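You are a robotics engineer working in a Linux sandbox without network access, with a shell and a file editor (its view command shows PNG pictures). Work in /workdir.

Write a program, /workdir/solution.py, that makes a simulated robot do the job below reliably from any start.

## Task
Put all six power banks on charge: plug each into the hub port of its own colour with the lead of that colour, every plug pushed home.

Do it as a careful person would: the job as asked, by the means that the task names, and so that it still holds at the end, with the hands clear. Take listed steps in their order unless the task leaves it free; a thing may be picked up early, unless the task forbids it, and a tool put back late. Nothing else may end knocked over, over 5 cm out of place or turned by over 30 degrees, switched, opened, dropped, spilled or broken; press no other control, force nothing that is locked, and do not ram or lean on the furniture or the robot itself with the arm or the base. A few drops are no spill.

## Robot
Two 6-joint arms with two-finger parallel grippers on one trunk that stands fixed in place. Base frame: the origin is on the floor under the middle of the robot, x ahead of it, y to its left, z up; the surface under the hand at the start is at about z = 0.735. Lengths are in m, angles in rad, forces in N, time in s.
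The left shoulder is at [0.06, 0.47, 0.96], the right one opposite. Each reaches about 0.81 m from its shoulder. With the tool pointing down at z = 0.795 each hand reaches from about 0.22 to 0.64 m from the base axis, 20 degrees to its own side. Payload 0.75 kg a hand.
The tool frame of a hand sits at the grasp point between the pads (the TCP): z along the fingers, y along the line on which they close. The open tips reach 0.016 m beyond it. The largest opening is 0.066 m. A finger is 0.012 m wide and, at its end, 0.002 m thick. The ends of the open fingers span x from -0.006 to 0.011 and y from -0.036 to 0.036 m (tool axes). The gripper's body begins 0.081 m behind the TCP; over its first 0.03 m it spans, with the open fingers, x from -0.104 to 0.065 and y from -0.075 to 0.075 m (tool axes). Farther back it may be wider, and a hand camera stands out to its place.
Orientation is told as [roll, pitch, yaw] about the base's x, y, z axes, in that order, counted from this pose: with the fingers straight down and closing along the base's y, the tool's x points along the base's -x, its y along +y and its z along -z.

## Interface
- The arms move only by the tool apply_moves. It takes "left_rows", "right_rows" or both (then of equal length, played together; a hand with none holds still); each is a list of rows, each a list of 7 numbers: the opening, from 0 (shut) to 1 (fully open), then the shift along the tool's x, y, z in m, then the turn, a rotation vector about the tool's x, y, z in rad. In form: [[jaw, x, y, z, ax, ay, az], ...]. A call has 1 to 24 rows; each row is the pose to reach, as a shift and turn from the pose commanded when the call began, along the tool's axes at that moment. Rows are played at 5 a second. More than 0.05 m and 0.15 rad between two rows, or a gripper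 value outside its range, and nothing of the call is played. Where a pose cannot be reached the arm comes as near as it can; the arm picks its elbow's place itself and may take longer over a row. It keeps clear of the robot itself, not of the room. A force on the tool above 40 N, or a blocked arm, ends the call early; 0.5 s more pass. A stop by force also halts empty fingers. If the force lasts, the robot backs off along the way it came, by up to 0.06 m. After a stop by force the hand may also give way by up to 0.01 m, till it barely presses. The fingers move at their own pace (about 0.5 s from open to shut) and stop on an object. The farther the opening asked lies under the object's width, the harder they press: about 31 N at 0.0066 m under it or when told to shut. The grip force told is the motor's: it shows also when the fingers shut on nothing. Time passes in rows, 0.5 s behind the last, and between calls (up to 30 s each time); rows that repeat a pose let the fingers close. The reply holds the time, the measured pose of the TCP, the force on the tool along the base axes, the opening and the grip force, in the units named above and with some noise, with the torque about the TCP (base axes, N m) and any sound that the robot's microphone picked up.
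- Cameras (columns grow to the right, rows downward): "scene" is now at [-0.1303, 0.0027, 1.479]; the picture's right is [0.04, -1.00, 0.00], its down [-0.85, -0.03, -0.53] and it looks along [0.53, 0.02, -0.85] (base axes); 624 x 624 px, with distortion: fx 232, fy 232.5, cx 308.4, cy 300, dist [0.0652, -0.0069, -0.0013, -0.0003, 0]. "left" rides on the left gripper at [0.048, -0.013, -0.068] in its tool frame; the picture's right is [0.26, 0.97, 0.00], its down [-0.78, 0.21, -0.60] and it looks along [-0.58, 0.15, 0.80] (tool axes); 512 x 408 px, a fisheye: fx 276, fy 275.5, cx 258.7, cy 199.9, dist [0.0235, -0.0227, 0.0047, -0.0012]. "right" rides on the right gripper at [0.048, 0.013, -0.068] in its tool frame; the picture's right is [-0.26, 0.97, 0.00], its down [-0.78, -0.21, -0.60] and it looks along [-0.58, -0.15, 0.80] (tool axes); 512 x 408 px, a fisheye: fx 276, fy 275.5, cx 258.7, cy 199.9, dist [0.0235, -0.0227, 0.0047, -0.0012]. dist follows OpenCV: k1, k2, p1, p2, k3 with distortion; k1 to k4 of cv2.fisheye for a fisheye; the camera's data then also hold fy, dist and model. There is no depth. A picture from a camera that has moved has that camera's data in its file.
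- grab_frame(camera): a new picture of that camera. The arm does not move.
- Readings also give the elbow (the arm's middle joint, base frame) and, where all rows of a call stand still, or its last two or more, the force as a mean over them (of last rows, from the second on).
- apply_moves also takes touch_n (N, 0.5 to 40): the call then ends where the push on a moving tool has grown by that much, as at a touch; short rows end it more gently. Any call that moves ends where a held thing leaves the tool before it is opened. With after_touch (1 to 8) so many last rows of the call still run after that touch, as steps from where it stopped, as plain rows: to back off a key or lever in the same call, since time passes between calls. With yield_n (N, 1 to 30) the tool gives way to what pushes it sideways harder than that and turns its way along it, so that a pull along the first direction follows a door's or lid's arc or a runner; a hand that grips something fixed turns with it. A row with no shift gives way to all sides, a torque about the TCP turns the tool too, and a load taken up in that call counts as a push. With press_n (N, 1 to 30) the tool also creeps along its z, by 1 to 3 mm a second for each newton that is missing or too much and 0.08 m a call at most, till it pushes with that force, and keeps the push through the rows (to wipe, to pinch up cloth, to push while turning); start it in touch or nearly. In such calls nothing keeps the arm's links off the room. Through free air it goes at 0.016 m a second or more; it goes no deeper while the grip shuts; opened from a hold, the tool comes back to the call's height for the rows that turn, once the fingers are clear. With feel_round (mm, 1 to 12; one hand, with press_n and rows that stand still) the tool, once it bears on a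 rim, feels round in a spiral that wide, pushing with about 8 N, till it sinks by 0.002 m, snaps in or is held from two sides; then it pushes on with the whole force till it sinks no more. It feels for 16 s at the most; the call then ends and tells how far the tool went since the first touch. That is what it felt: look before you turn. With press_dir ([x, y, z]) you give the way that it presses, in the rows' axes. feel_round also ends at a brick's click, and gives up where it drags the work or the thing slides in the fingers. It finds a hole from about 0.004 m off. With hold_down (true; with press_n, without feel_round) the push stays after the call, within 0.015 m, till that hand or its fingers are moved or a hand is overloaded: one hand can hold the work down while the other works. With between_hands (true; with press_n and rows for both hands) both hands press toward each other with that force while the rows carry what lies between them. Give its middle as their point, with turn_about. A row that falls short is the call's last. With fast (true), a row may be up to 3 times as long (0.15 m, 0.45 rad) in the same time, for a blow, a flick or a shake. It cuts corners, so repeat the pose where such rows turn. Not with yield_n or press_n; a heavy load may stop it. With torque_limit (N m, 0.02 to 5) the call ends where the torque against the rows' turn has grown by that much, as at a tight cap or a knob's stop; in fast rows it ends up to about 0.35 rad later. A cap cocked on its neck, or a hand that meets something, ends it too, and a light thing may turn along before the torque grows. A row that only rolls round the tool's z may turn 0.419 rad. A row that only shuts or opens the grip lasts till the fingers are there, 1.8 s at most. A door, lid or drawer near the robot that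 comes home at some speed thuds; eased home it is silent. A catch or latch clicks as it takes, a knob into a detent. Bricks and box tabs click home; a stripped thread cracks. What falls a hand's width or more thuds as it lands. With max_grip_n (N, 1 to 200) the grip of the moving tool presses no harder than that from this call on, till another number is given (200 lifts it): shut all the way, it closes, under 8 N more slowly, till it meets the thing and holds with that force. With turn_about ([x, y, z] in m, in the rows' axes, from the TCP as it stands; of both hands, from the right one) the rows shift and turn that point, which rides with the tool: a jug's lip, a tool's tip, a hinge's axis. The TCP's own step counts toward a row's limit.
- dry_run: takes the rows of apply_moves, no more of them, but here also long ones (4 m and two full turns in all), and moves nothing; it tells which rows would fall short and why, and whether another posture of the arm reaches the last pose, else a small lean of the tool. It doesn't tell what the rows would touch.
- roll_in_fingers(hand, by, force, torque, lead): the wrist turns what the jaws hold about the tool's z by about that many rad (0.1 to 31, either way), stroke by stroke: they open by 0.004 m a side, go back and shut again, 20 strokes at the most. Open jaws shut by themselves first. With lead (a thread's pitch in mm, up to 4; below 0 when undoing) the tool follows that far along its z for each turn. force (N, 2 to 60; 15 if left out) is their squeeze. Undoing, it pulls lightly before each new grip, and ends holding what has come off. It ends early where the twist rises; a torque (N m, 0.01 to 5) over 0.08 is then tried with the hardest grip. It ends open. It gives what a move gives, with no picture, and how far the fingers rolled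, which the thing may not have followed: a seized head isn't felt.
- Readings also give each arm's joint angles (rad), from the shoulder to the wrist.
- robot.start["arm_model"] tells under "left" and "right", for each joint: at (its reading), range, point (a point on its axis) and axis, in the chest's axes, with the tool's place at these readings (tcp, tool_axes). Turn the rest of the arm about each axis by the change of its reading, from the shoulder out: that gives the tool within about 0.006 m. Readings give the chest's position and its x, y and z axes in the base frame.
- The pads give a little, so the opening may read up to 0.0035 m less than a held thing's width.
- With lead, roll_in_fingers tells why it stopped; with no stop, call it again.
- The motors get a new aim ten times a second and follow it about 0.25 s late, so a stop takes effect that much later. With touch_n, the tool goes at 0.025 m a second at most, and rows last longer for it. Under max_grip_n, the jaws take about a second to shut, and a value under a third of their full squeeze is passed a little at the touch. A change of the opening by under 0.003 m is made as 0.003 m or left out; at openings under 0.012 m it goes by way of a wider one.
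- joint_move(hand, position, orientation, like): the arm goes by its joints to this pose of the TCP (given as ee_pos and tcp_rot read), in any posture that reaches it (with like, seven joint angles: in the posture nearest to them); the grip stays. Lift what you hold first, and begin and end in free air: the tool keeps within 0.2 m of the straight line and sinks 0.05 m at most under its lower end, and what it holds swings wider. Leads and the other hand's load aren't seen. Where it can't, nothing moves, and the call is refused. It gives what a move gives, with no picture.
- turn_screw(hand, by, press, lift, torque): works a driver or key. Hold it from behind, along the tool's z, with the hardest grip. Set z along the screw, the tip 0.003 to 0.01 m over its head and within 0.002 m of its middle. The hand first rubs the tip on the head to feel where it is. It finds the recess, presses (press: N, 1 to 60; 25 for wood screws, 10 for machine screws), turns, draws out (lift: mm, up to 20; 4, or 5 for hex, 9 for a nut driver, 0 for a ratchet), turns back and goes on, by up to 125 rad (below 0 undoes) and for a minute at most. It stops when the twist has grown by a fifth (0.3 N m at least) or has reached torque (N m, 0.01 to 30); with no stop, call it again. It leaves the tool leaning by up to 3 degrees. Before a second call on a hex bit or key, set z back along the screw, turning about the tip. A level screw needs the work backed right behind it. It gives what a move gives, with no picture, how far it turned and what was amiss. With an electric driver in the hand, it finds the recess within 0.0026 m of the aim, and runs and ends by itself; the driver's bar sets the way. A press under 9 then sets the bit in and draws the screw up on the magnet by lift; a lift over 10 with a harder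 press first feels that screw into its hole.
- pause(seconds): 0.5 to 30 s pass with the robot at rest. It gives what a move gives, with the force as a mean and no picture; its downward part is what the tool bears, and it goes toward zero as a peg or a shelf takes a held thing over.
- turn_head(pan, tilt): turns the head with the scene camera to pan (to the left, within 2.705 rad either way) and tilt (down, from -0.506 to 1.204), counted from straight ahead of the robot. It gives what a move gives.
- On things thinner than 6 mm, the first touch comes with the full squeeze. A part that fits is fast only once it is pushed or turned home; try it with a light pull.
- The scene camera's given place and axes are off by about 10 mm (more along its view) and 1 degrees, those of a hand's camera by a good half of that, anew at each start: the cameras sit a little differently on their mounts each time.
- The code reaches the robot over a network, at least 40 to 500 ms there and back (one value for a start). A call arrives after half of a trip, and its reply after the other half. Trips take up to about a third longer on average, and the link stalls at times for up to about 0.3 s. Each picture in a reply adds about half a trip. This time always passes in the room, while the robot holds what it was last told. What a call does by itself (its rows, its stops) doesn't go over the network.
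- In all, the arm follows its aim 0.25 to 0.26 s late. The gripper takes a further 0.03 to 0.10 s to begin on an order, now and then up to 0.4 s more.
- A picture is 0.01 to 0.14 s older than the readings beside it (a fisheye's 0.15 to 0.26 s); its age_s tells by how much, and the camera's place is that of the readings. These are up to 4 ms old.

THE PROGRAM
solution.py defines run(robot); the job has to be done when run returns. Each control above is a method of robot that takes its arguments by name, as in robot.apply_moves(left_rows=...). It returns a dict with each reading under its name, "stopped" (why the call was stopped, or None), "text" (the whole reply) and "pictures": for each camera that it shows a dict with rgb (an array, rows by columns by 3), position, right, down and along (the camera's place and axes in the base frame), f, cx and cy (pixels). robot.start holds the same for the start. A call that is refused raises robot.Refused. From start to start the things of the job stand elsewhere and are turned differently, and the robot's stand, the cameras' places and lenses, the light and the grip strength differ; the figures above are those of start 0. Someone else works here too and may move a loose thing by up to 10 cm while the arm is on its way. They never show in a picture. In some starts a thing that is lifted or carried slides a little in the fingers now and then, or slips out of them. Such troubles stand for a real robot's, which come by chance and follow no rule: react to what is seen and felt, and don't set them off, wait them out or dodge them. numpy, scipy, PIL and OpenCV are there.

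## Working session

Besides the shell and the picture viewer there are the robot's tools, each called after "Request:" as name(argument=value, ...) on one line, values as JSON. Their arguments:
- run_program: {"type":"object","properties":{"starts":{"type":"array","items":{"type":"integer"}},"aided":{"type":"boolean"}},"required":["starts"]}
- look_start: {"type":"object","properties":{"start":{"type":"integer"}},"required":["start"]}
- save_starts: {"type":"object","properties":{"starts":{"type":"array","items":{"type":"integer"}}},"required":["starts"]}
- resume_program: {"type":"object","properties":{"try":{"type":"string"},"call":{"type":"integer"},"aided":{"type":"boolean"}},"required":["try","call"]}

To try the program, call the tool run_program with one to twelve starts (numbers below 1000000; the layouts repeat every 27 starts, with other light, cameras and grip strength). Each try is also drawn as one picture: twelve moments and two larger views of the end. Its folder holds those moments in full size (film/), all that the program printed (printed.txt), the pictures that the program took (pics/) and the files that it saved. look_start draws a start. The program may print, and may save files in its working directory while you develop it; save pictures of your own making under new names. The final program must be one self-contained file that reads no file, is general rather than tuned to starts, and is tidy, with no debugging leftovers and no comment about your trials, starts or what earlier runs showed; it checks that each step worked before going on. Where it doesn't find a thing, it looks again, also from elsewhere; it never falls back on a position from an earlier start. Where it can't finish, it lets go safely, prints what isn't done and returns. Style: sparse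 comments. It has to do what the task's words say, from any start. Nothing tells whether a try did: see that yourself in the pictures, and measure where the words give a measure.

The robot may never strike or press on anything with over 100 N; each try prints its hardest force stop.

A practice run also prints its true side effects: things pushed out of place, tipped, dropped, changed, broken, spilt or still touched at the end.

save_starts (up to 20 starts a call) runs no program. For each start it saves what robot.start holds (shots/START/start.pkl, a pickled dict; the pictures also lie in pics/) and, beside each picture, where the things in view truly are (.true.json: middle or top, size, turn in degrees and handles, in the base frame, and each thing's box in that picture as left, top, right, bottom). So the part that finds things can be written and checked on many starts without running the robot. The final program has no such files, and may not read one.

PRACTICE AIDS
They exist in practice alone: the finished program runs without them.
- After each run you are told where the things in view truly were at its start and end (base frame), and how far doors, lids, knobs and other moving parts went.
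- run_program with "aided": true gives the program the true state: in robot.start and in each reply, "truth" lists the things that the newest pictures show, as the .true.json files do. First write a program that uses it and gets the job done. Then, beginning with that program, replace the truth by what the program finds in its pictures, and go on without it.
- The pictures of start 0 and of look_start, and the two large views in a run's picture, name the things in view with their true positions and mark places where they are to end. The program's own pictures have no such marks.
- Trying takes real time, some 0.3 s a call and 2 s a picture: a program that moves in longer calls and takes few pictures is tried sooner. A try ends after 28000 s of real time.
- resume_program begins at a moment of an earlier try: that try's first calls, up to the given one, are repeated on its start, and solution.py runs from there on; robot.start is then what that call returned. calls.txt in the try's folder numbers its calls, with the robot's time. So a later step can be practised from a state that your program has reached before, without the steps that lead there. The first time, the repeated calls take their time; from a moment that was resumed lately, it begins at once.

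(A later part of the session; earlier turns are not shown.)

```bash
cd /workdir; cat src/a_base.py src/d_arm.py
```

```text
"""Puts six power banks on charge: each lead's wide plug into the hub, its narrow plug into the bank."""
from collections import Counter, namedtuple
from contextlib import contextmanager
from itertools import product

import cv2
import numpy as np
from scipy.ndimage import gaussian_filter1d, map_coordinates
from scipy.spatial import KDTree
from scipy.spatial.transform import Rotation

MM = 0.001
DEG = np.pi / 180
TABLE = 0.735
COLOURS = ("red", "yellow", "green", "blue", "pink", "white")
WHITE = 5
DOWN = np.diag([-1.0, 1.0, -1.0])
EX, EY, EZ = np.eye(3)


# ---------------------------------------------------------------- geometry

def pose(p=(0, 0, 0), R=None):
    T = np.eye(4)
    T[:3, 3] = p
    if R is not None:
        T[:3, :3] = R
    return T


def rot(v):
    return cv2.Rodrigues(np.array(v, float))[0]


def rotvec(R):
    return Rotation.from_matrix(R[:3, :3]).as_rotvec()


def inv(T):
    return pose(-T[:3, :3].T @ T[:3, 3], T[:3, :3].T)


def put(T, X):
    return np.asarray(X, float) @ T[:3, :3].T + T[:3, 3]


def twist(x):
    return pose(x[:3], rot(x[3:6]))


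def untwist(T):
    return np.r_[T[:3, 3], rotvec(T)]


def flat(x, y, z, yaw):
    return pose((x, y, z), rot((0, 0, yaw)))


def moved(T, by):
    return pose(T[:3, 3] + by, T[:3, :3])


def heading(T):
    return np.arctan2(T[1, 0], T[0, 0])


def corners(lo, hi):
    return np.array([(x, y, z) for x in (lo[0], hi[0]) for y in (lo[1], hi[1]) for z in (lo[2], hi[2])])


def wrap(a):
    return (a + np.pi) % (2 * np.pi) - np.pi


def norm(v):
    return float(np.linalg.norm(v))


def ramp(v, lo, hi):
    return np.clip((v - lo) / (hi - lo), 0, 1)


# ---------------------------------------------------------------- pictures

class Picture:
    def __init__(self, data):
        self.rgb = np.asarray(data["rgb"]).astype(np.float32)
        self.h, self.w = self.rgb.shape[:2]
        self.f = np.array([data["f"], data.get("fy", data["f"])])
        self.c = np.array([data["cx"], data["cy"]])
        self.k = np.r_[np.asarray(data.get("dist", ()), float), np.zeros(5)][:5]
        self.fisheye = data.get("model") == "fisheye"
        u, _, v = np.linalg.svd(np.array([data["right"], data["down"], data["along"]], float).T)
        self.told = pose(data["position"], u @ v)
        self.cam = self.told
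        self.hidden = np.zeros((self.h, self.w), bool)
        self._maps = None

    def project(self, X):
        """Pixels of points given in the camera's axes."""
        k = self.k
        if self.fisheye:
            r = np.hypot(X[..., 0], X[..., 1]) + 1e-12
            t = np.arctan2(r, X[..., 2])
            s = np.minimum(t * t, 2.0)
            xy = X[..., :2] * (t * (1 + s * (k[0] + s * (k[1] + s * (k[2] + s * k[3])))) / r)[..., None]
        else:
            z = np.maximum(X[..., 2], 1e-3)
            a, b = X[..., 0] / z, X[..., 1] / z
            s = np.minimum(a * a + b * b, 5.0)
            g = 1 + s * (k[0] + s * (k[1] + s * k[4]))
            xy = np.stack([a * g + 2 * k[2] * a * b + k[3] * (s + 2 * a * a),
                           b * g + k[2] * (s + 2 * b * b) + 2 * k[3] * a * b], -1)
        return xy * self.f + self.c

    def rays(self, uv):
        """Directions in the base frame that the pixels of a fisheye look along."""
        xy = (np.asarray(uv, float) - self.c) / self.f
        r = np.linalg.norm(xy, axis=-1, keepdims=True) + 1e-12
        t, k = r, self.k
        for _ in range(5):
            s = t * t
            t = r / (1 + s * (k[0] + s * (k[1] + s * (k[2] + s * k[3]))))
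        return np.concatenate([xy / r * np.sin(t), np.cos(t)], -1) @ self.cam[:3, :3].T

    def pixels(self, X):
        return self.project(put(inv(self.cam), X))

    def inside(self, uv, margin=2):
        ok = (uv > margin).all(-1) & (uv[..., 0] < self.w - 1 - margin) & (uv[..., 1] < self.h - 1 - margin)
        if self.fisheye:
            ok &= np.linalg.norm(uv - self.c, axis=-1) < 0.555 * self.w - margin
        return ok

    def lookup(self, image, uv):
        u = np.clip(np.rint(uv[..., 0]).astype(int), 0, self.w - 1)
        v = np.clip(np.rint(uv[..., 1]).astype(int), 0, self.h - 1)
        return image[..., v, u]

    def outline(self, corners, grow=0):
        """The pixels that a convex body covers."""
        t = np.linspace(0, 1, 9)[:, None, None, None]
        P = put(inv(self.cam), (corners[:, None] * t + corners[None] * (1 - t)).reshape(-1, 3))
        mask = np.zeros((self.h, self.w), np.uint8)
        P = P[P[:, 2] > 0.002]
        if len(P):
            cv2.fillConvexPoly(mask, cv2.convexHull(np.rint(8 * self.project(P)).astype(np.int32)), 1, shift=3)
        return cv2.dilate(mask, cv2.getStructuringElement(cv2.MORPH_ELLIPSE, (2 * grow + 1,) * 2)) > 0

    def sees(self, uv, margin=2):
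        return self.inside(uv, margin) & ~self.lookup(self.hidden, uv)

    @property
    def maps(self):
        """How much each pixel looks like each colour, judged against the table's wood."""
        if self._maps is None:
            rgb = cv2.GaussianBlur(self.rgb, (0, 0), 0.7)
            log = np.log(rgb + 8)
            a, b = log[..., 0] - log[..., 1], log[..., 2] - log[..., 1]
            wood = (a > 0.02) & (a < 0.3) & (b < -0.08) & (b > -0.4) & (rgb[..., 1] > 110)
            if wood.sum() > 200:
                wood &= rgb[..., 1] >= np.percentile(rgb[..., 1][wood], 40)
                a0, b0, blue = np.median(a[wood]), np.median(b[wood]), np.median(rgb[..., 2][wood])
            else:
                a0, b0, blue = 0.14, -0.21, 150.0
            a, b = a - a0, b - b0
            hue, strength = np.degrees(np.arctan2(b, a)), np.hypot(a, b)
            lit = ramp(rgb.max(-1), 35, 55)
            maps = [ramp(abs((hue - mid + 180) % 360 - 180), half + 8, half) * ramp(strength, lo, 1.6 * lo) * lit
                    for mid, half, lo in ((3, 14, 0.3), (-90, 20, 0.28), (-155, 20, 0.25), (123, 17, 0.36), (48, 18, 0.2))]
            table = ((abs(a) < 0.1) & (b < 0.06) & (b > -0.15) & (rgb[..., 2] > 0.3 * blue)).astype(np.float32)
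            shade = (cv2.blur(table * rgb[..., 2], (41, 41)) + 0.1 * blue) / (cv2.blur(table, (41, 41)) + 0.1)
            fringe = cv2.dilate(maps[COLOURS.index("blue")], np.ones((5, 5)))
            maps.append(ramp(b, 0.09, 0.15) * ramp(strength, 0.5, 0.4) * ramp(a, 0.08, 0.02)
                        * ramp(rgb[..., 2] / np.minimum(shade, blue), 0.62, 0.87) * (1 - fringe))
            self._maps = np.array(maps, np.float32)
        return self._maps

    def from_above(self, image, xs, ys, z):
        """The image as it falls on a level plane; rows follow x and columns y."""
        X, Y = np.meshgrid(xs, ys, indexing="ij")
        uv = self.pixels(np.stack([X, Y, np.full_like(X, z)], -1)).astype(np.float32)
        return cv2.remap(image, uv[..., 0], uv[..., 1], cv2.INTER_LINEAR), self.sees(uv)


# ---------------------------------------------------------------- the arms

JOINTS = [0, 1, 3, 4, 5, 6]
FULL = 0.066
STIFFNESS = np.array([72, 240, 225, 58, 124, 10.0])


def between(A, B, t):
    return pose(A[:3, 3] + t * (B[:3, 3] - A[:3, 3]), A[:3, :3] @ rot(t * rotvec(A[:3, :3].T @ B[:3, :3])))


def steps(A, B, shift, turn):
    d = untwist(inv(A) @ B)
    n = int(max(1, np.ceil(norm(d[:3]) / shift), np.ceil(norm(d[3:]) / turn)))
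    return [between(A, B, (k + 1) / n) for k in range(n)]


def gap(A, B):
    """The shift and the turn from one pose to another, along the base's axes."""
    return np.r_[B[:3, 3] - A[:3, 3], rotvec(B[:3, :3] @ A[:3, :3].T)]


def upright(p, yaw=0.0, tilt=0.0):
    """A tool pose with the fingers pointing down, leaning forward by `tilt`."""
    return pose(p, rot((0, 0, yaw)) @ rot((0, -tilt, 0)) @ DOWN)


def trace(poses, shift, turn):
    return [T for A, B in zip(poses, poses[1:]) for T in steps(A, B, shift, turn)]


class Snag(Exception):
    """A step did not work."""


class Arm:
    """One arm.  Poses given to it are true ones; `skew` and `shift` tell how its readings differ from them."""

    def __init__(self, robot, hand):
        self.robot, self.hand, self.side = robot, hand, 1 if hand == "left" else -1
        start = robot.start
        model = start["arm_model"][hand]
        chest = pose(start["chest position"], np.array(start["chest axes"]).T)
        self.zero, self.range = np.array(model["at"])[JOINTS], np.array(model["range"])[JOINTS]
        self.points = put(chest, np.array(model["point"])[JOINTS])
        self.axes = np.array(model["axis"])[JOINTS] @ chest[:3, :3].T
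        self.axes /= np.linalg.norm(self.axes, axis=1, keepdims=True)
        self.rest = chest @ pose(model["tcp"], Rotation.from_matrix(np.array(model["tool_axes"]).T).as_matrix())
        self.skew, self.shift, self.mount, self.jaw = np.eye(3), np.zeros(3), None, 1.0
        # By how much each joint trails its command when it last went down (row 0) or up (row 1).
        self.lags = np.array([[3, 26, 9, 0, 0, 0], [-4, 4, 0, 0, 0, 0]]) * 1e-3
        self.snaps, self.other = 0, None
        self.note(start)
        self.aim, self.lag, self.adrift = self.read, np.zeros(6), False

    def reading(self, reply):
        return pose(reply[self.hand + "_ee_pos"], Rotation.from_euler("xyz", reply[self.hand + "_tcp_rot"]).as_matrix() @ DOWN)

    def note(self, reply):
        of = lambda name: reply[self.hand + "_" + name]
        self.read, self.width, self.grip = self.reading(reply), of("width"), of("grasp_force")
        self.snaps += "snap" in reply.get("text", "")
        self.force = np.array(reply.get(self.hand + "_mean force", of("ft_force")))
        q = np.array(of("joint angles"))[JOINTS]
        T, J = self.forward(q)
        weight = np.repeat([100.0, 3.0], 3)
        self.q = q + np.linalg.solve(J.T @ (weight[:, None] * J) + np.eye(6), J.T @ (weight * gap(T, self.read)))

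    @property
    def tool(self):
        return pose(self.read[:3, 3] + self.shift, self.skew @ self.read[:3, :3])

    def as_read(self, T):
        return pose(T[:3, 3] - self.shift, self.skew.T @ T[:3, :3])

    def forward(self, q):
        """The tool's pose at these joint angles, and its Jacobian."""
        T, axes, points = np.eye(4), [], []
        for angle, point, axis in zip(q - self.zero, self.points, self.axes):
            axes.append(T[:3, :3] @ axis)
            points.append(put(T, point))
            R = rot(axis * angle)
            T = T @ pose(point - R @ point, R)
        T = T @ self.rest
        return T, np.vstack([np.cross(axes, T[:3, 3] - np.array(points)).T, np.array(axes).T])

    def solve(self, goal, q):
        """Joint angles near q for a pose as read, and whether they reach it."""
        for _ in range(25):
            T, J = self.forward(q)
            miss = gap(T, goal)
            if norm(miss) < 2e-5:
                break
            step = np.linalg.solve(J.T @ J + 1e-5 * np.eye(6), J.T @ miss)
            q = np.clip(q + step / max(1, norm(step) / 0.4), *self.range.T)
        return q, norm(miss) < 1e-3

    def strain(self, poses):
        """How near each pose takes the arm to its limits: 0 at ease, 1 at a limit, at the robot's body or where the wrist would flip."""
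        T, read = np.array(poses), np.array(poses)
        read[:, :3, :3], read[:, :3, 3] = self.skew.T @ T[:, :3, :3], T[:, :3, 3] - self.shift
        R, shoulder, elbow, wrist = read[:, :3, :3], *self.points[[1, 2, 4]]
        w = read[:, :3, 3] - norm(self.rest[:3, 3] - wrist) * R[:, :, 2] - shoulder
        a, b, d = norm(elbow - shoulder), norm(wrist - elbow), np.linalg.norm(w, axis=1)
        rise = np.arcsin(w[:, 2] / d)
        upper = rise + np.arccos(np.clip((a * a + d * d - b * b) / (2 * a * d), -1, 1))
        fore = rise - np.arccos(np.clip((b * b + d * d - a * a) / (2 * b * d), -1, 1))
        F = Rotation.from_euler("ZY", np.c_[np.arctan2(w[:, 1], w[:, 0]), -fore]).as_matrix()
        M = F.transpose(0, 2, 1) @ R[:, :, ::-1] * (1, 1, -1)
        twisted, bent, rolled = np.arctan2(M[:, 1, 0], -M[:, 2, 0]), np.arccos(np.clip(M[:, 0, 0], -1, 1)), np.arctan2(M[:, 0, 1], M[:, 0, 2])
        limits = ((d, a + b - 0.07, a + b - 0.006), (d, 0.2, 0.12), (upper, 0.3, 0.17), (bent, 0.5, 0.15), (bent, 1.9, 2.15),
                  (abs(twisted), 1.3, 2.5), (abs(rolled), 2.6, 2.97), (np.minimum(body_gap(T), body_gap(read)), 0.02, 0.004))
        return np.max([np.maximum((value - easy) / (end - easy), 0) for value, easy, end in limits], 0)

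    def rows(self, aims, jaw):
        return [[float(jaw), *map(float, untwist(inv(self.aim) @ T))] for T in aims]

    def play(self, aims, jaw=None, **how):
        """Plays commanded poses."""
        self.jaw = self.jaw if jaw is None else min(1.0, jaw / FULL)
        aims = trace([self.aim] + aims, 0.048, 0.145)
        for k in range(0, len(aims), 24):
            part = aims[k:k + 24]
            self.reply = self.robot.apply_moves(**{self.hand + "_rows": self.rows(part, self.jaw)}, **how)
            self.note(self.reply)
            if self.reply["stopped"]:
                self.other.note(self.reply)
                self.other.halt()
            if self.reply["stopped"] or "out of reach" in self.reply["text"]:
                self.halt()
                log('   SHORT', txt(self))  #D
                raise Snag(f"the {self.hand} hand was stopped")
            self.aim = part[-1]
            self.lag = self.q - self.solve(self.aim, self.q)[0]

    def halt(self):
        """After a stop the robot's own aim is only roughly known, till the next move by the joints."""
        self.aim, self.lag, self.adrift = self.read, np.zeros(6), True

    def move(self, *goals, jaw=None, step=0.03, rest=1, **how):
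        """Goes through the poses in straight lines, each joint's command leading by what its friction takes."""
        path = trace([self.read] + [self.as_read(G) for G in goals], step, 3.5 * step)
        q, q0, lag, way, aims = self.q, self.q, self.lag, np.full(6, -1), []
        anchor = q
        for T in path:
            q = self.solve(T, q)[0]
            going = abs(q - anchor) > 6e-4
            way, anchor = np.where(going, q > anchor, way), np.where(going, q, anchor)
            lag = np.where(way < 0, lag, self.lags[way, range(6)])
            aims.append(self.forward(q - lag)[0])
        self.play(aims + aims[-1:] * rest, jaw, **how)
        for j in np.flatnonzero(way[:3] >= 0):
            change = 0.7 * np.clip(self.lag[j] - lag[j], -0.02, 0.02)
            self.lags[way[j], j] += change
            self.lags[1 - way[j], j] += change * ramp(norm(q - q0), 0.03, 0.3) * 0.5
        self.lags[0] = np.maximum(self.lags[0], self.lags[1])

    def settle(self, goal, within, blocked=1.0, **how):
        """Goes to a pose, a second time if need be; a hand that comes to rest on something takes its weight off again."""
        for _ in range(2):
            self.move(goal, **how)
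            miss = norm(self.tool[:3, 3] - goal[:3, 3])
            if miss > blocked:
                raise Snag(f"something is in the way of the {self.hand} hand")
            if self.force[2] > 11:
                return self.move(moved(self.tool, 0.0007 * EZ))
            if miss < within:
                return

    def sink(self, depth):
        """Goes on down in small steps till the fingertips bear on something, but only lightly."""
        for _ in range(round(depth / 0.0015) * (self.force[2] < 9)):
            height = self.read[2, 3]
            self.play([moved(self.aim, -0.0015 * EZ)] * 2)
            if self.force[2] > (6.5 if height - self.read[2, 3] < 0.0006 else 11):
                break
        for _ in range(4):
            if self.force[2] > 11.5:
                self.play([moved(self.aim, 0.0008 * EZ)] * 2)

    def lean(self, T, force, lag):
        """Commands a pose as read, with the soft joints wound up so that the fingertips push with this force."""
        q = self.solve(T, self.q)[0]
        wound = self.forward(q)[1].T @ np.r_[force, np.cross(T[:3, :3] @ (0.013 * EZ), force)] / STIFFNESS - lag
        aim = self.forward(q + wound / max(1, abs(wound).max() / 0.119))[0]
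        self.play(steps(self.aim, aim, 0.004, 1) + [aim] * 2)

    def swing(self, goal):
        """Goes by the joints through free air, into the posture that the arm began in."""
        T = self.as_read(goal)
        angles = Rotation.from_matrix(T[:3, :3] @ DOWN).as_euler("xyz")
        like = np.insert(self.solve(T, self.zero)[0], 2, 0.0)
        self.note(self.robot.joint_move(hand=self.hand, position=T[:3, 3].tolist(), orientation=angles.tolist(), like=like.tolist()))
        self.aim, self.adrift = T, False
        self.lag = self.q - self.solve(T, self.q)[0]

    def open_to(self, width, **how):
        self.play([self.aim] * 2, width, **how)

    def look(self, margin=2):
        reply = self.robot.grab_frame(camera=self.hand)
        self.snaps += "snap" in reply["text"]
        pic = Picture(reply["pictures"][self.hand])
        if self.mount is not None:
            pic.cam = self.tool @ self.mount
            pic.hidden = finger_shadow(pic, self.mount, self.width, margin)
        return pic
```

```bash
cd /workdir; sed -n 1,330p src/g_job.py
```

```text
# ---------------------------------------------------------------- the job

KEYS = [(colour, kind) for colour in range(6) for kind in (WIDE, NARROW)]
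FORCES = (1.5, 4, 7, 9.5, 12, 14, 16, 18, 20, 22)
HARDEST = 28
BRACE = 13
MOVES = 7
GUARD = 25
THREAD = 0.0003
TIP_OVER = 0.75
SLIPS = [(0, 0, 0), (0.004, 0, 0), (-0.004, 0, 0), (0, 0.003, 0), (0, -0.003, 0), (0, -0.006, 0), (0, 0, 0.2), (0, 0, -0.2), (0, 0, 0.45), (0, 0, -0.45)]
Sighting = namedtuple("Sighting", "pose rank crowd")


def plug_outline(pic, X, kind, pad=0.0, grow=0):
    half = BODY[kind] / 2 + pad
    return pic.outline(put(X, corners((-BODY[kind][0] - BOOT[0] - pad, -half[1], -half[2]), (BLADE[kind][0] + pad, half[1], half[2]))), grow)


def crowding(pic, key, X, back):
    """How much of the room that the fingers need is taken by cords or plugs."""
    colour, kind = key
    x, half = -back * BODY[kind][0], girth(X, kind) / 2
    beside = lattice((x - 0.009, half + 0.001, -0.002), (x + 0.009, half + 0.011, -0.002), 0.001)
    uv = pic.pixels(put(righted(X), np.r_[beside, beside * (1, -1, 1)]))
    shown = pic.sees(uv) & ~pic.lookup(plug_outline(pic, X, kind, grow=2), uv)
    return float((pic.lookup(pic.maps, uv).max(0)[shown] > 0.5).sum() / max(shown.sum(), 100))


def level_hold(hold, kind):
    """The pads centre a plug and set it square; only its place between them and its pitch are free."""
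    back = pose(-0.7 * BODY[kind][0] * EX)
    T = hold @ back
    ahead = T[:3, 0] * (1, 0, 1) / norm(T[[0, 2], 0])
    side = np.sign(T[1, 1]) * EY
    return pose(T[:3, 3] * (1, 0, 1), np.c_[ahead, side, np.cross(ahead, side)]) @ inv(back)


class Job:
    def __init__(self, robot):
        self.robot, self.arms = robot, [Arm(robot, "left"), Arm(robot, "right")]
        self.arms[0].other, self.arms[1].other = self.arms[::-1]
        self.station, self.edge, self.bank_shift = None, 0.28, np.zeros(6)
        self.gripped, self.grip_width = None, 0.0
        self.seen, self.fresh, self.guess, self.hint, self.lines, self.last = {}, set(), {}, {}, {}, None
        self.offered, self.home, self.unsure = set(), set(), True
        self.tries, self.snags, self.fails, self.pushes, self.tugs, self.tips = (Counter() for _ in range(6))
        self.moves, self.misses, self.landings = Counter(), Counter(), Counter()

    def room(self, but=None):
        return Room(self.station, (self.home | self.offered) - {but}, self.edge)

    # ------------------------------------------------------------ getting about

    def rest_pose(self, arm):
        return upright((0.36, 0.5 * arm.side, 1.05))

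    def travel(self, arm, goal, width, but=None):
        for other in self.arms:
            if other is not arm and norm(gap(other.tool, self.rest_pose(other))[:3]) > 0.05:
                self.go(other, self.rest_pose(other), FULL)
        self.go(arm, goal, width, but)

    def go(self, arm, goal, width, but=None):
        if arm.adrift:
            self.rise(arm)
        way = free_way(arm, goal, max(width, arm.width), self.room(but))
        if way is None:
            raise Snag("found no way for the hand")
        if arm.tool[2, 3] < TABLE + 0.11 and len(way) > 1:
            arm.move(way.pop(0), rest=0)
        arm.move(*way, jaw=width, step=0.04)

    def recover(self):
        """Lets go of what is held, low over the table if it can, and brings the hands clear."""
        for arm in self.arms:
            for step in (self.let_go, self.rise):
                try:
                    step(arm)
                except (Snag, self.robot.Refused):
                    pass

    def let_go(self, arm):
        if arm.jaw > 0:
            return
        try:
            over = put(inv(self.station), put(arm.tool, TIP * EZ))
            if arm.width > THREAD and (over[0] < -0.035 or abs(over[1]) > 0.22):
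                arm.move(moved(arm.tool, min(0, 0.012 - over[2]) * EZ), step=0.01, touch_n=20)
        finally:
            arm.open_to(arm.width + 0.01)

    def back_off(self, arm):
        """Draws the fingers back along their length, or as nearly so as the robot's body allows."""
        ways = [arm.tool @ pose(-0.035 * EZ), moved(arm.tool, 0.035 * EZ), moved(arm.tool, (0.012, 0, 0.033))]
        arm.move(ways[np.maximum(arm.strain(ways), 0.85).argmin()], step=0.012)

    def rise(self, arm):
        if arm.tool[2, 3] < TABLE + 0.14:
            self.back_off(arm)
            arm.move(eased(arm, moved(arm.tool, 0.03 * EX * (body_gap(arm.tool[None])[0] < 0.02)), 0.15))
        if arm.adrift:
            arm.swing(self.rest_pose(arm))

    # ------------------------------------------------------------ setting up

    def calibrate(self, arm):
        """Finds where the hand's camera sits, from pictures of the fingers."""
        for x, y, tilt in ((0.40, 0.40, 0), (0.40, 0.52, 0.2), (0.46, 0.46, 0.6)):
            arm.move(upright((x, y * arm.side, 0.96), 0, tilt))
            shots = []
            for width in (0.036, FULL):
                arm.open_to(width)
                shots.append((arm.look(), arm.width))
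            fit = fit_mount(shots, inv(arm.read) @ shots[-1][0].told)
            log('mount', arm.hand, show(inv(fit.pose)), '%.2f' % fit.share)  #D
            if fit.share > 0.8:
                arm.mount = inv(fit.pose)
                return arm.move(self.rest_pose(arm))
        raise Snag("could not find the fingers in their camera's picture")

    def fit_station(self, pic, S, pivot, sigma, rough):
        start = station_search(pic, S, pivot, sigma)[0] if rough else None
        views = [(pic, pic.cam, lambda M: station_edges(M, self.bank_shift, self.home))]
        return Fit(views, S, pivot, sigma, (8, 5, 3, 2, 1.5), start=start, groups=15, grow=0.4, slack=[(1 + k, EY, 0.0008) for k in range(6)])

    def sight_station(self, pic, rough):
        """The best fit of the station in a picture, from a pose that may be some centimetres off."""
        pivot, sigma, hidden, fits = pose(pic.cam[:3, 3]), np.r_[0.025, 0.025, 0.015, 0.06, 0.06, 0.07], pic.hidden, []
        for S in [rough] + [station_search(pic, rough, pivot, t * sigma, self.home)[0] for t in (1, 0.4)]:
            pic.hidden = hidden.copy()
            self.hide_plugs(pic, S, self.room().plugs, 0.003)
            fits += [self.fit_station(pic, S, pivot, 0.5 * sigma, searched) for searched in (False, True)]
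        return max(fits, key=lambda fit: fit.merit)

    def find_station(self):
        """Finds the hub, and squares each arm's readings with it."""
        for arm in self.arms:
            if self.station is not None:
                self.go(arm, self.rest_pose(arm), FULL)
        scene = Picture(self.robot.grab_frame(camera="scene")["pictures"]["scene"])
        score, rough = station_from_afar(scene)
        if score < 0.4:
            raise Snag("did not find the hub")
        self.station, views = rough, []
        for arm in self.arms:
            for x, y, z in ((-0.03, 0.15, 0.13), (-0.06, 0.17, 0.16), (-0.08, 0.12, 0.13)):
                self.travel(arm, eased(arm, upright(put(rough, (x, y * arm.side, z)), heading(rough), 0.5), 0), FULL)
                fit = self.sight_station(shot(arm, 'station'), rough)
                log('station', arm.hand, '%.2f %d' % (fit.share, fit.count), show(fit.pose), fit.slack * 1e3)  #D
                if fit.share > 0.75 - 0.01 * len(self.home) and fit.count > 70 - 2 * len(self.home):
                    break
            else:
                raise Snag("could not make out the hub's ports")
            self.bank_shift += fit.slack
            views.append((arm.read, inv(fit.pose) @ arm.tool))
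        read, local = (np.array([view[k][:2, 3] for view in views]) for k in (0, 1))
        yaw = wrap(np.arctan2(*(read[0] - read[1])[::-1]) - np.arctan2(*(local[0] - local[1])[::-1]))
        self.station = flat(*(read.mean(0) - rot(yaw * EZ)[:2, :2] @ local.mean(0)), TABLE, yaw)
        for arm, (read, local) in zip(self.arms, views):
            T = self.station @ local
            arm.skew, arm.shift = T[:3, :3] @ read[:3, :3].T, T[:3, 3] - read[:3, 3]
        self.unsure = False
        log('S', show(self.station), [(a.shift * 1e3, rotvec(a.skew) / DEG) for a in self.arms])  #D

    def find_edge(self):
        """The table's front edge is the last sharp rise in brightness on the way to the hub."""
        edges = []
        for y in self.station[1, 3] + np.array([0.08, -0.16]):
            pic, xs = self.view((0.25, y), 0.17, 'edge'), np.arange(0.16, self.station[0, 3] - 0.06, 0.002)
            light, seen = pic.from_above(pic.rgb[..., 2], xs, y + np.linspace(-0.05, 0.05, 41), TABLE)
            rises = np.where(seen[4:] & seen[:-4], (light[4:] + 8) / (light[:-4] + 8), np.nan)
            sharp = (rises > 1.25).sum(1) > np.maximum(0.5 * np.isfinite(rises).sum(1), 8)
            edges.append(xs[1:-3][sharp].max(initial=PLATFORM[1][0] + 0.02))
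        self.edge = max(edges)
        log('EDGE', np.array(edges) * 1e3)  #D

    # ------------------------------------------------------------ finding plugs

    def hide_plugs(self, pic, S, keys, pad):
        for key in keys:
            pic.hidden |= plug_outline(pic, S @ port(key), key[1], pad)

    def hide_hub(self, pic):
        for box in HUB:
            pic.hidden |= pic.outline(put(self.station, corners(np.maximum(box[0], (-1, -1, 0.004)), box[1])))
        self.hide_plugs(pic, self.station, self.room().plugs, 0.004)

    def anchor(self, pic):
        """Corrects a picture's camera pose by the hub, where enough of the hub is in view."""
        hidden = pic.hidden.copy()
        self.hide_plugs(pic, self.station, self.room().plugs, 0.002)
        if pic.sees(pic.pixels(put(self.station, PORT_EDGES[:, :3]))).sum() > 40:
            fit = self.fit_station(pic, self.station, pose(pic.cam[:3, 3]), np.repeat((0.007, 0.03), 3), True)
            if fit.share > 0.7 and fit.count > 50:
                near = min(KEYS, key=lambda key: norm((self.station @ port(key) - pic.cam)[:2, 3]))
                self.follow_hub(fit.pose, near, (0.012, 0.022), (0, 0.9))
                pic.cam = self.station @ inv(fit.pose) @ pic.cam
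                SHOTS[-1]['cam'] = pic.cam  #D
        pic.hidden = hidden

    def view(self, spot, height, tag):
        """A picture of a place on the table, from above."""
        options = [(arm, upright((spot[0] - height * np.tan(tilt) + shift, spot[1], TABLE + height), 0, tilt))
                   for tilt, shift in ((0, 0), (-0.25, 0.02), (0.25, -0.01), (0.5, -0.02)) for arm in self.arms]
        costs = [max(arm.strain([T])[0], 0.6) + 0.01 * k + 0.05 * (arm.tool[2, 3] > 1) + (clearance([T], FULL, self.room())[0] < 0.015)
                 for k, (arm, T) in enumerate(options)]
        arm, T = options[np.argmin(costs)]
        self.travel(arm, eased(arm, T, 0), FULL)
        pic = shot(arm, tag)
        self.anchor(pic)
        return pic

    def glance(self, spot, height, colours):
        """Looks at a place and notes the loose plugs of these colours."""
        pic = self.view(spot, height, 'glance')
        self.hide_hub(pic)
        for colour in colours:
            kinds = [kind for kind in (WIDE, NARROW) if (colour, kind) not in self.room().plugs]
            for at in thick_spots(pic, colour, np.add(spot[:2], (0.04, 0)), 0.2) if kinds else ():
                (score, X), kind = max(((plug_guess(pic, colour, kind, at), kind) for kind in kinds), key=lambda guess: guess[0][0])
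                key, rank = (colour, kind), score - norm(X[:3, 3] - pic.cam[:3, 3])
                log('   saw', name(key), '%.2f' % score, X[:2, 3] * 1e3, '%.0f' % (heading(X) / DEG))  #D
                self.hint[colour] = max(self.hint.get(colour, (-1,)), (rank, *at))
                if score > 0.55 and (key not in self.fresh or rank > self.seen[key].rank or rank > 0.55 and norm(X[:2, 3] - self.guess[key]) > 0.035):
                    self.seen[key] = Sighting(X, rank, min(crowding(pic, key, X, back) for back in (0.45, 0.7)))
                    self.guess[key] = X[:2, 3]
                    self.fresh.add(key)
        return pic

    def viewpoints(self):
        y, near = self.station[1, 3], max(self.edge + 0.08, 0.31)
        side = [(near, 0.2), (near, 0.42), (near + 0.14, 0.45), (near + 0.28, 0.46), (near + 0.28, 0.3), (near + 0.14, 0.28)]
        return [np.array([x, y + sign * dy]) for sign in (1, -1) for x, dy in side] + [np.array([near, y])]

    def clear_view(self, key):
        return key in self.fresh and self.seen[key].rank > 0.5

    def survey(self):
        for spot in self.viewpoints():
            colours = {key[0] for key in KEYS if key not in self.home and not self.clear_view(key)}
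            own = {colour for colour in colours if (colour < 3) == (spot[1] > self.station[1, 3])}
            if own:
                self.glance(spot, 0.17, own)

    def locate(self, keys):
        """Looks for a lead's loose plugs where the first of them should be, and then all over the table."""
        key = keys[0]
        self.fresh -= set(keys)
        self.hint.pop(key[0], None)
        guess = self.guess.get(key, put(self.station, (0, 0.3 if key[0] < 3 else -0.3, 0))[:2])
        spots = sorted(self.viewpoints(), key=lambda spot: norm(spot - guess))
        if len(keys) == 1:
            spots = [spot for spot in spots if norm(spot - (self.station @ port(mate(key)))[:2, 3]) < CORD + 0.05]
        spots, done = [guess - (0.025, 0)] + spots, []
        while spots and not self.clear_view(key) and (len(done) < 4 or not self.fresh & set(keys)):
            rank, *at = self.hint.get(key[0], (0, 0, 0))
            closer = [at + np.array(shift) for shift in ((-0.015, 0), (-0.04, 0.035), (-0.04, -0.035)) if rank > 0.15]
            closer = [spot for spot in closer if all(norm(spot - other) > 0.025 for other in done)]
            done.append(closer[0] if closer else spots.pop(0))
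            self.glance(done[-1], 0.14 if closer or len(done) == 1 else 0.17, {key[0]})
        for key in set(keys) - self.fresh:
            self.seen.pop(key, None)

    # ------------------------------------------------------------ choosing the next step

    def loose(self, colour):
        """A lead's plugs that aren't home, the left one first, so that the other stays on the side that is still free."""
        def cost(key):
            if key not in self.seen:
                return 1
            here, there = (put(inv(self.station) @ self.seen.get(k, self.seen[key]).pose, -0.02 * EX) for k in (key, mate(key)))
            return 0.25 * (here[1] < there[1]) + 0.1 * self.fails[key] + 0.07 * self.tips[key] * on_side(self.seen[key].pose)
        return sorted((key for key in KEYS if key[0] == colour and key not in self.home), key=cost)

    def queue(self):
        """The unfinished leads from left to right; one that gives much trouble waits till the others are done."""
        return sorted((colour for colour in range(6) if self.loose(colour) and self.tries[colour] < 36),
                      key=lambda colour: self.snags[colour] // 6 + self.tries[colour] // 22)

    def unplugged(self):
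        """The leads that lie on the table with both ends."""
        return [colour for colour in range(6) if all(key[0] != colour for key in self.room().plugs)]

    def footprint(self, colour):
        """Points on the table where a lead lies."""
        keys, plugs = [(colour, WIDE), (colour, NARROW)], self.room().plugs
        if plugs >= set(keys):
            return put(self.station, lattice((-0.13, PORT_Y[colour] - 0.06, 0), (0, PORT_Y[colour] + 0.01, 0), 0.015))
        poses = [self.station @ port(key) if key in plugs else self.seen[key].pose for key in keys if key in plugs or key in self.seen]
        length = 0.04 if colour in self.lines else HAIRPIN
        return np.vstack([put(X, np.outer(np.arange(0.01, -length, -0.01), EX)) for X in poses] + [self.lines.get(colour, np.zeros((0, 3)))])

    def taken(self, colour):
        return np.vstack([np.full((1, 3), 9.0)] + [self.footprint(other) for other in range(6) if other != colour])

    def movable(self):
        return [colour for colour in self.unplugged() if self.moves[colour] < MOVES - 3]

    def comes_near(self, colour, line):
        """Whether a lead may touch this line; one that hasn't been found may lie anywhere."""
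        points = self.footprint(colour)
        return not len(points) or KDTree(line).query(points)[0].min() < (0.02 if colour in self.lines else 0.05)

    def in_lane(self, colour):
        """The other loose leads that lie where this one is to go."""
        gaps = {other: box_gap(put(inv(self.station), self.footprint(other)) * (1, 1, 0), *lane(colour)) for other in self.movable()}
        return [other for other in gaps if other != colour and (gaps[other] < 0.002).any()]

    def neat(self, colour):
        """Whether both plugs of a lead lie flat, side by side and free, and not to the left of their berth."""
        keys = self.loose(colour)
        if not self.fresh >= set(keys):
            return False
        left, right = (inv(self.station) @ self.seen[key].pose for key in keys)
        flat_out = all(abs(heading(X)) < 1.45 and not on_side(X) for X in (left, right)) and (inv(right) @ left)[1, 3] > 0.02
        return flat_out and left[1, 3] < berth(colour)[1] + 0.06 and all(self.seen[key].crowd < 0.08 for key in keys)

    def off_berth(self, colour, X):
        return norm((inv(self.station) @ X)[:2, 3] - berth(colour))

    def berthed(self, colour):
        return self.neat(colour) and self.off_berth(colour, self.seen[self.loose(colour)[0]].pose) < 0.07

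    def plan(self, key):
        """A plug on its side is tipped over as it is put down, each time the other way round if both ways are open."""
        X, room, taken = self.seen[key].pose, self.room(), self.taken(key[0])
        if mate(key) in self.seen and mate(key) not in room.plugs:
```

```bash
cd /workdir; sed -n 330,620p src/g_job.py
```

```text
        if mate(key) in self.seen and mate(key) not in room.plugs:
            taken = np.r_[taken, put(self.seen[mate(key)].pose, PLUG_POINTS)]
        relay = lambda roll: plan_relay(self.arms, key, X, room, taken, roll)
        if on_side(X):
            roll = TIP_OVER * (-1) ** self.tips[key]
            return relay(roll) or relay(-roll)
        direct = plan_direct(self.arms, key, X, room)
        if direct and direct.cost < 1.2:
            return direct
        other = relay(0)
        return other if other and (not direct or other.cost + 0.3 < direct.cost) else direct

    # ------------------------------------------------------------ taking and carrying

    def approach(self, key, plan, X):
        """Brings the open hand near a plug and takes a picture."""
        grip, width = grip_pose(X, key[1], plan.tilt, plan.turned), girth(X, key[1]) + SPARE
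        width = 0.04 if clearance([moved(grip, 0.012 * EZ)], 0.04, self.room(key))[0] > 0.008 else width
        self.travel(plan.arm, hover(grip), width, key)
        return shot(plan.arm, 'mid')

    def confirmed(self, key, fit):
        log(' mid %.2f %d' % (fit.share, fit.count), show(fit.pose))  #D
        if fit.share < 0.55 or fit.count < 20:
            raise Snag(f"the {name(key)} is not where it was")
        return fit.pose

    def pick(self, key, plan, X, back=0.7):
        """Takes a plug that the hand is near, and tells its pose in the tool's axes."""
        arm, kind, width, edgewise = plan.arm, key[1], girth(X, key[1]), on_side(X)
        above = lambda height: moved(grip_pose(X, kind, plan.tilt, plan.turned, back), height * EZ)
        arm.move(above(0.024), above(0.012))
        pic = shot(arm, 'near')
        fit = fit_plug(pic, key, X, (0.003, 0.003, 0.003, 0.04, 0.05, 0.04), [X, nudged(pic, key, X)])
        log(' near %.2f %d' % (fit.share, fit.count), show(fit.pose), back)  #D
        if fit.share < 0.5 or on_side(fit.pose) != edgewise:
            raise Snag(f"lost sight of the {name(key)}")
        X = fit.pose
        arm.settle(above(0.01), 0.0015, 0.008, jaw=width + SPARE)
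        arm.settle(above(0), 0.001, 0.007, step=0.005)
        log(' down', gap(above(0), arm.tool)[:3] * 1e3, arm.force)  #D
        pic = shot(arm, 'open')
        fit = fit_plug(pic, key, X, (0.0012, 0.001, 0.001, 0.02, 0.02, 0.02))
        if fit.share < 0.55:
            fit = fit_plug(pic, key, nudged(pic, key, X), (0.002, 0.001, 0.0015, 0.02, 0.02, 0.04))
        hold = inv(arm.tool) @ righted(fit.pose if fit.share > 0.55 else X)
        arm.open_to(0)
        log(' open %.2f %d' % (fit.share, fit.count), show(hold), 'width', arm.width, arm.grip)  #D
        if not -0.003 < arm.width - width < -0.0002:
            raise Snag(f"missed the {name(key)}")
        self.gripped, self.grip_width = level_hold(hold, kind), arm.width
        return self.gripped

    def check_grip(self, arm, key):
        if arm.width < self.grip_width - 0.0025:
            self.guess[key] = arm.tool[:2, 3]
            raise Snag(f"the {name(key)} slipped out of the fingers")

    def carry(self, key, plan, hold):
        arm, loose = plan.arm, mate(key) not in self.home
        start = arm.tool @ hold
        way = carry_way(arm, key, hold, start, plan.goal, self.room()) or [moved(arm.tool, 0.012 * EZ)] + plan.way[1:]
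        try:
            arm.move(*way[:-1], step=0.015, touch_n=GUARD)
        finally:
            self.guess[key] = arm.tool[:2, 3]
            self.lines.pop(key[0], None)
            if loose:
                self.guess[mate(key)] = towed(self.guess.get(mate(key), start[:2, 3]), [T @ hold for T in way[:-1]], key[1])
        self.check_grip(arm, key)
        log(' carried', arm.force, arm.width)  #D

    def lay_down(self, arm, key, hold, X):
        arm.settle(moved(X @ inv(hold), 0.003 * EZ), 0.002, step=0.012)
        self.offered.discard(key)
        self.release(arm)
        self.guess[key] = X[:2, 3]

    def release(self, arm):
        arm.open_to(arm.width + 0.011)
        self.back_off(arm)

    def take_cord(self, arm, colour, stretch, grip):
        """Grips a stretch of cord; tells by how much it lay off its expected place."""
        self.travel(arm, moved(grip, 0.03 * EZ), 0.03)
        pic, grid = shot(arm, 'hover'), np.array([(a, b, 0) for a, b in product(np.linspace(-0.025, 0.025, 51), repeat=2)])
        shown = pic.lookup(cv2.GaussianBlur(cv2.dilate(pic.maps[colour], np.ones((3, 3))), (0, 0), 2), pic.pixels(stretch + grid[:, None])).mean(1)
        k = (shown - 5 * np.linalg.norm(grid, axis=1)).argmax()
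        if shown[k] < 0.4:
            raise Snag(f"the {COLOURS[colour]} cord is not where it was")
        # A leaning hand keeps the cord by its lower finger; the upper one would pass over it.
        grip = moved(grip, grid[k] + grip[:3, 1] * (1, 1, 0) * np.clip(0.016 * grip[2, 1], -0.004, 0.004))
        arm.settle(moved(grip, 0.02 * EZ), 0.002, 0.01, jaw=CORD_JAW)
        arm.move(moved(grip, (0.007 + abs(grip[2, 1]) * CORD_JAW / 2) * EZ), step=0.005)
        for depth, width in ((0.012, 0.016), (0.003, 0.008), (0.003, 0)):
            arm.sink(depth)
            arm.open_to(width)
        log('  tug shift %.0f,%.0f %.2f width %.1f' % (*grid[k, :2] * 1e3, shown[k], arm.width * 1e3), gap(grip, arm.tool)[:3] * 1e3, arm.force)  #D
        arm.move(moved(arm.tool, 0.006 * EZ))
        if not THREAD < arm.width < 0.0045:
            raise Snag(f"missed the {COLOURS[colour]} cord")
        return grid[k]

    def study(self, colour, enough=lambda: False):
        """Looks at a loose lead as a whole; gives the picture and the line of its cord."""
        keys, best = [(colour, WIDE), (colour, NARROW)], (None, ())
        for shift in ((-0.02, 0), (-0.05, 0.04), (-0.05, -0.04)):
            if not self.seen.keys() & keys:
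                self.locate(keys)
            if not self.seen.keys() & keys:
                raise Snag(f"did not find the {COLOURS[colour]} lead")
            spot = self.footprint(colour).mean(0)[:2] + shift
            self.fresh -= set(keys)
            self.lines.pop(colour, None)
            pic = self.glance(spot, 0.17, self.unplugged())
            plugs = [(self.seen[key].pose, key[1]) for key in keys if key in self.fresh]
            if not plugs:
                self.locate(keys)
                continue
            line, whole = lead_line(pic, colour, plugs, self.edge)
            log('  line', COLOURS[colour], len(line), whole)  #D
            SHOTS[-1]['line'] = line  #D
            if whole:
                self.lines[colour] = line
            if whole or enough():
                return pic, line
            best = max(best, (pic, line), key=lambda view: len(view[1]))
        return best

    def shift(self, colour, pic, line, direct=None, waiting=()):
        """Moves a loose lead toward its berth, or first a lead that lies on it; tells whether it found a way.

        direct: a plan for plugging it in from where it lies, for the case that it can't be laid any nearer.
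        """
        if len(line) < middle(line) + 5:
            return False
        others = [other for other in self.movable() if other not in (colour, *waiting)]
        top = lying_on(pic, colour, line, [other for other in others if self.comes_near(other, line)])
        if top is not None: log('NOTE', COLOURS[top], 'lies on', COLOURS[colour])  #D
        if top is not None and self.shift(top, *self.study(top), None, (colour, *waiting)):
            return True
        before = self.queue()[:self.queue().index(colour)] if colour in self.queue() else self.queue()
        taken = np.vstack([self.taken(colour)] + [put(self.station, lattice(*lane(other), 0.015)) for other in before])
        crowd = cord_crowding([pic], line) + np.random.default_rng(sum(self.tries.values())).random(len(line)) * min(0.1 * self.misses[colour], 0.3)
        ferries = top is None and self.misses[colour] % 3 < 2
        plan = ferries and plan_ferry(self.arms, line, crowd, *places(self.arms, colour, self.room(), taken), self.room())
        key = self.loose(colour)[0]
        if direct and self.off_berth(colour, self.seen[key].pose) < (self.off_berth(colour, plan[3]) + 0.06 if plan else 0.2):
            self.bring(key, direct)
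            return True
        pull = plan or self.plan_pull(colour, line[middle(line)])
        if pull:
            self.moves[colour] += 1
            self.misses[colour] += 1
            self.ferry(colour, line, *plan) if plan else self.bring(*pull)
            self.misses[colour] = 0
        return bool(pull)

    def plan_pull(self, colour, bend):
        """The plug by which to pull a lead a little way, and the plan for it."""
        poses = {key: self.seen[key].pose for key in self.loose(colour) if key in self.fresh}
        plans = [(key, plan_draw(self.arms, key, X, poses.get(mate(key), X), bend, self.room(), self.taken(colour))) for key, X in poses.items()]
        plans = [(key, plan) for key, plan in plans if plan and not on_side(poses[key]) and self.seen[key].crowd < 0.15]
        for key, plan in plans: log('NOTE draw', name(key), '%.2f %.2f' % (plan.cost, self.seen[key].crowd), (plan.goal - poses[key])[:2, 3] * 1e3, 'bend', bend * 1e3)  #D
        return min(plans, key=lambda pull: pull[1].cost + 10 * self.seen[pull[0]].crowd + self.fails[pull[0]], default=None)

    def ferry(self, colour, line, arm, i, way, spot):
        log('FERRY', COLOURS[colour], arm.hand, i, (inv(self.station) @ spot)[:2, 3] * 1e3, '%.0f' % (heading(inv(self.station) @ spot) / DEG))  #D
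        self.take_cord(arm, colour, line[i - 8:i + 9], way[0])
        self.lines.pop(colour, None)
        freed = moved(arm.tool, gap(*way[:2])[:3])
        arm.move(freed, moved(freed, 0.1 * EZ), step=0.015, touch_n=GUARD)
        log('  lifted', gap(*way[:2])[:3] * 1e3, arm.force)  #D
        arm.move(*way[2:4], step=0.02, rest=3)
        arm.move(*way[4:], step=0.01)
        slipped = arm.width < THREAD
        self.release(arm)
        self.last = (colour, WIDE)  #D
        for key, y in (((colour, WIDE), 0.028), ((colour, NARROW), -0.028)):
            self.seen[key], self.guess[key], self.fails[key] = Sighting(spot @ pose(y * EY), 0, 0), put(spot, y * EY)[:2], 0
            self.fresh.discard(key)
        if slipped:
            raise Snag(f"the {COLOURS[colour]} lead slipped out of the fingers")
        self.landings[colour] += self.off_berth(colour, spot) < 0.05

    def find_cord(self, key):
        """Pictures of a lead, its cord's line from this plug's end on, and how many points at the start are only guessed."""
        colour, kind = key
        from_mate = mate(key) in self.home and (key not in self.fresh or self.tugs[key] % 2)
        if from_mate:
            X = self.station @ port(mate(key))
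            starts, ways = [boot_end(X, 1 - kind)], [-X[:3, 0]]
            front = put(self.station, (-0.06, port(mate(key))[1, 3], 0))[:2]
            spot = front + np.clip((self.guess.get(key, front) - front) / 2, -0.05, 0.05)
        elif key in self.fresh:
            X = self.seen[key].pose
            starts, ways, spot = [boot_end(X, kind)], [-X[:3, 0]], put(X, -0.08 * EX)[:2]
        elif colour in self.hint:
            spot = np.array(self.hint[colour][1:])
            ways = [rot(a * EZ)[0] for a in np.arange(24) * 15 * DEG]
            starts = [np.r_[spot, CORD_Z] + 0.015 * way for way in ways]
        else:
            raise Snag(f"did not find the {name(key)}")
        spot = spot + np.random.default_rng(self.tugs[key]).uniform(-0.01, 0.01, 2) * min(self.tugs[key] - 1, 3)
        pics = [self.view(spot + shift, 0.17, 'cord') for shift in ((-0.02, 0.055), (0.02, 0), (-0.02, -0.055), (-0.06, 0))]
        line = follow_cord(pics, colour, starts, ways, CORD if from_mate else 0.7 * CORD, self.edge)
        log('  cord', 'from mate' * from_mate, len(line), put(inv(self.station), line[::5]).round(3).tolist())  #D
        if len(line) < (32 if from_mate and self.tugs[key] < 4 else 8):
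            raise Snag(f"could not follow the {COLOURS[colour]} cord")
        if not from_mate:
            return pics, line, 0
        guessed = round(CORD / LINK) + 1 - len(line)
        return pics, np.r_[line, line[-1] + np.outer(np.arange(1, guessed + 1), (line[-1] - line[-4]) * (1, 1, 0) / 3)][::-1], guessed

    def tug(self, key):
        """Draws a plug that can't be gripped out into the open, by its cord."""
        self.tugs[key] += 1
        pics, line, guessed = self.find_cord(key)
        crowd = cord_crowding(pics, line) + np.random.default_rng(self.tugs[key]).random(len(line)) * min(0.3 * (self.tugs[key] - 1), 1)
        crowd[:guessed + 1] = np.inf
        plan = plan_tug(self.arms, key, line, self.room(), self.taken(key[0]), crowd)
        if plan is None:
            raise Snag(f"found no grip on the {COLOURS[key[0]]} cord")
        arm, i, way = plan
        log('TUG', name(key), arm.hand, i, show(inv(self.station) @ way[0]), 'by', (way[-1] - way[0])[:3, 3] * 1e3)  #D
        shift = self.take_cord(arm, key[0], line[max(i - 3, 0):i + 4], way[0])
        way = [moved(T, shift) for T in way]
        arm.move(*way[1:], step=0.006, touch_n=GUARD)
        shot(arm, 'tugged')  #D
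        self.release(arm)
        self.guess[key] = line[0, :2] + (way[-1] - way[0])[:2, 3]
        self.fails[key] = 0

    # ------------------------------------------------------------ plugging in

    def fit_hold(self, pic, arm, key, hold):
        """The plug's pose between the pads; where it doesn't fit well, a wider search shows whether it has slid."""
        X, last, hidden = arm.tool @ self.gripped, arm.tool @ hold, pic.hidden
        pic.hidden = finger_shadow(pic, arm.mount, arm.width, 0, (np.sign(arm.mount[1, 3]),))
        fit = kept = fit_plug(pic, key, X, (0.0012, 0.0003, 0.0012, 0.01, 0.05, 0.01), [last])
        if kept.share < 0.72:
            pivot = last @ pose(-0.7 * BODY[key[1]][0] * EX)
            starts = [pivot @ twist((x, 0, z, 0, pitch, 0)) @ inv(pivot) @ last for x, z, pitch in SLIPS]
            slid = fit_plug(pic, key, X, (0.004, 0.0003, 0.003, 0.01, 0.2, 0.01), starts)
            if slid.merit > kept.merit + 6:
                fit, self.gripped = slid, level_hold(inv(arm.tool) @ slid.pose, key[1])
        pic.hidden = hidden
        self.holdinfo = 'p %d %.2f%s' % (fit.count, fit.share, ' SLID(%.2f)' % kept.share * (fit is not kept))  #D
        return inv(arm.tool) @ fit.pose if fit.share > 0.45 else hold

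    def fit_port(self, pic, key, S, rough):
        """The station's pose and the port's; a pose that was seen just before stands where the hand hides too much."""
        self.hide_plugs(pic, S, self.room(key).plugs, 0.002)
        sigma, fits = np.repeat((0.008, 0.015) if rough else (0.003, 0.006), 3), []
        for spread, searched in ((1, False), (1, True), (2.5, True)):
            fits.append(self.fit_station(pic, S, S @ port(key), spread * sigma, searched))
            fit = max(fits, key=lambda fit: fit.merit)
            if fit.share > 0.7 and (searched or not rough):
                break
        self.portinfo = 's %d %.2f' % (fit.count, fit.share)  #D
        shift = self.bank_shift
        if fit.share > 0.5 and fit.count >= np.interp(fit.share, (0.6, 0.9), (24, 14 if rough else 8)):
            S, shift = fit.pose, shift + fit.slack
        elif rough:
            self.unsure = True
            log(self.portinfo)  #D
            raise Snag("could not make out the port")
        else: self.portinfo += ' WEAK'  #D
        return S, S @ port(key) @ pose(shift[key[0]] * (key[1] == NARROW) * EY)

    def fit_seated(self, pic, key):
        """The fit of a plug in its port, and its pose in the port's axes."""
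        hidden = pic.hidden.copy()
        self.hide_plugs(pic, self.station, [key], 0.003)
        S, P = self.fit_port(pic, key, self.station, True)
        self.follow_hub(S, key)
        others = cv2.erode((np.delete(pic.maps, [key[0], WHITE], 0).max(0) > 0.5).astype(np.uint8), np.ones((3, 3)))
        pic.hidden = hidden | (cv2.dilate(others, np.ones((7, 7))) > 0)
        fit = fit_plug(pic, key, P, (0.005, 0.0005, 0.0005, 0.02, 0.04, 0.03), [P @ pose(-t * EX) for t in (0, 0.003, 0.006)], True)
        if fit.share < 0.75:
            starts = [P @ twist((-0.004, 0, 0, 0, pitch, yaw)) for pitch in (-0.25, -0.1, 0.1) for yaw in (-0.24, -0.12, 0, 0.12, 0.24)]
            askew = fit_plug(pic, key, P, (0.005, 0.001, 0.001, 0.05, 0.12, 0.15), starts, True)
            fit = askew if askew.merit > fit.merit + 8 else fit
        log('  seat', self.portinfo, 'p %d %.2f' % (fit.count, fit.share), show(inv(P) @ fit.pose))  #D
        return fit, inv(P) @ fit.pose

    def follow_hub(self, S, key, offs=(0.005, 0.015), shares=(0.25, 0.85)):
        """Shifts the station's pose toward a new sight of it; small differences are mostly the arm's own error."""
        old, new = self.station @ port(key), S @ port(key)
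        T = between(old, new, np.interp(norm(gap(old, new)[:2]), offs, shares))
        self.station = flat(*T[:2, 3], TABLE + port(key)[2, 3], heading(T)) @ inv(port(key))
```

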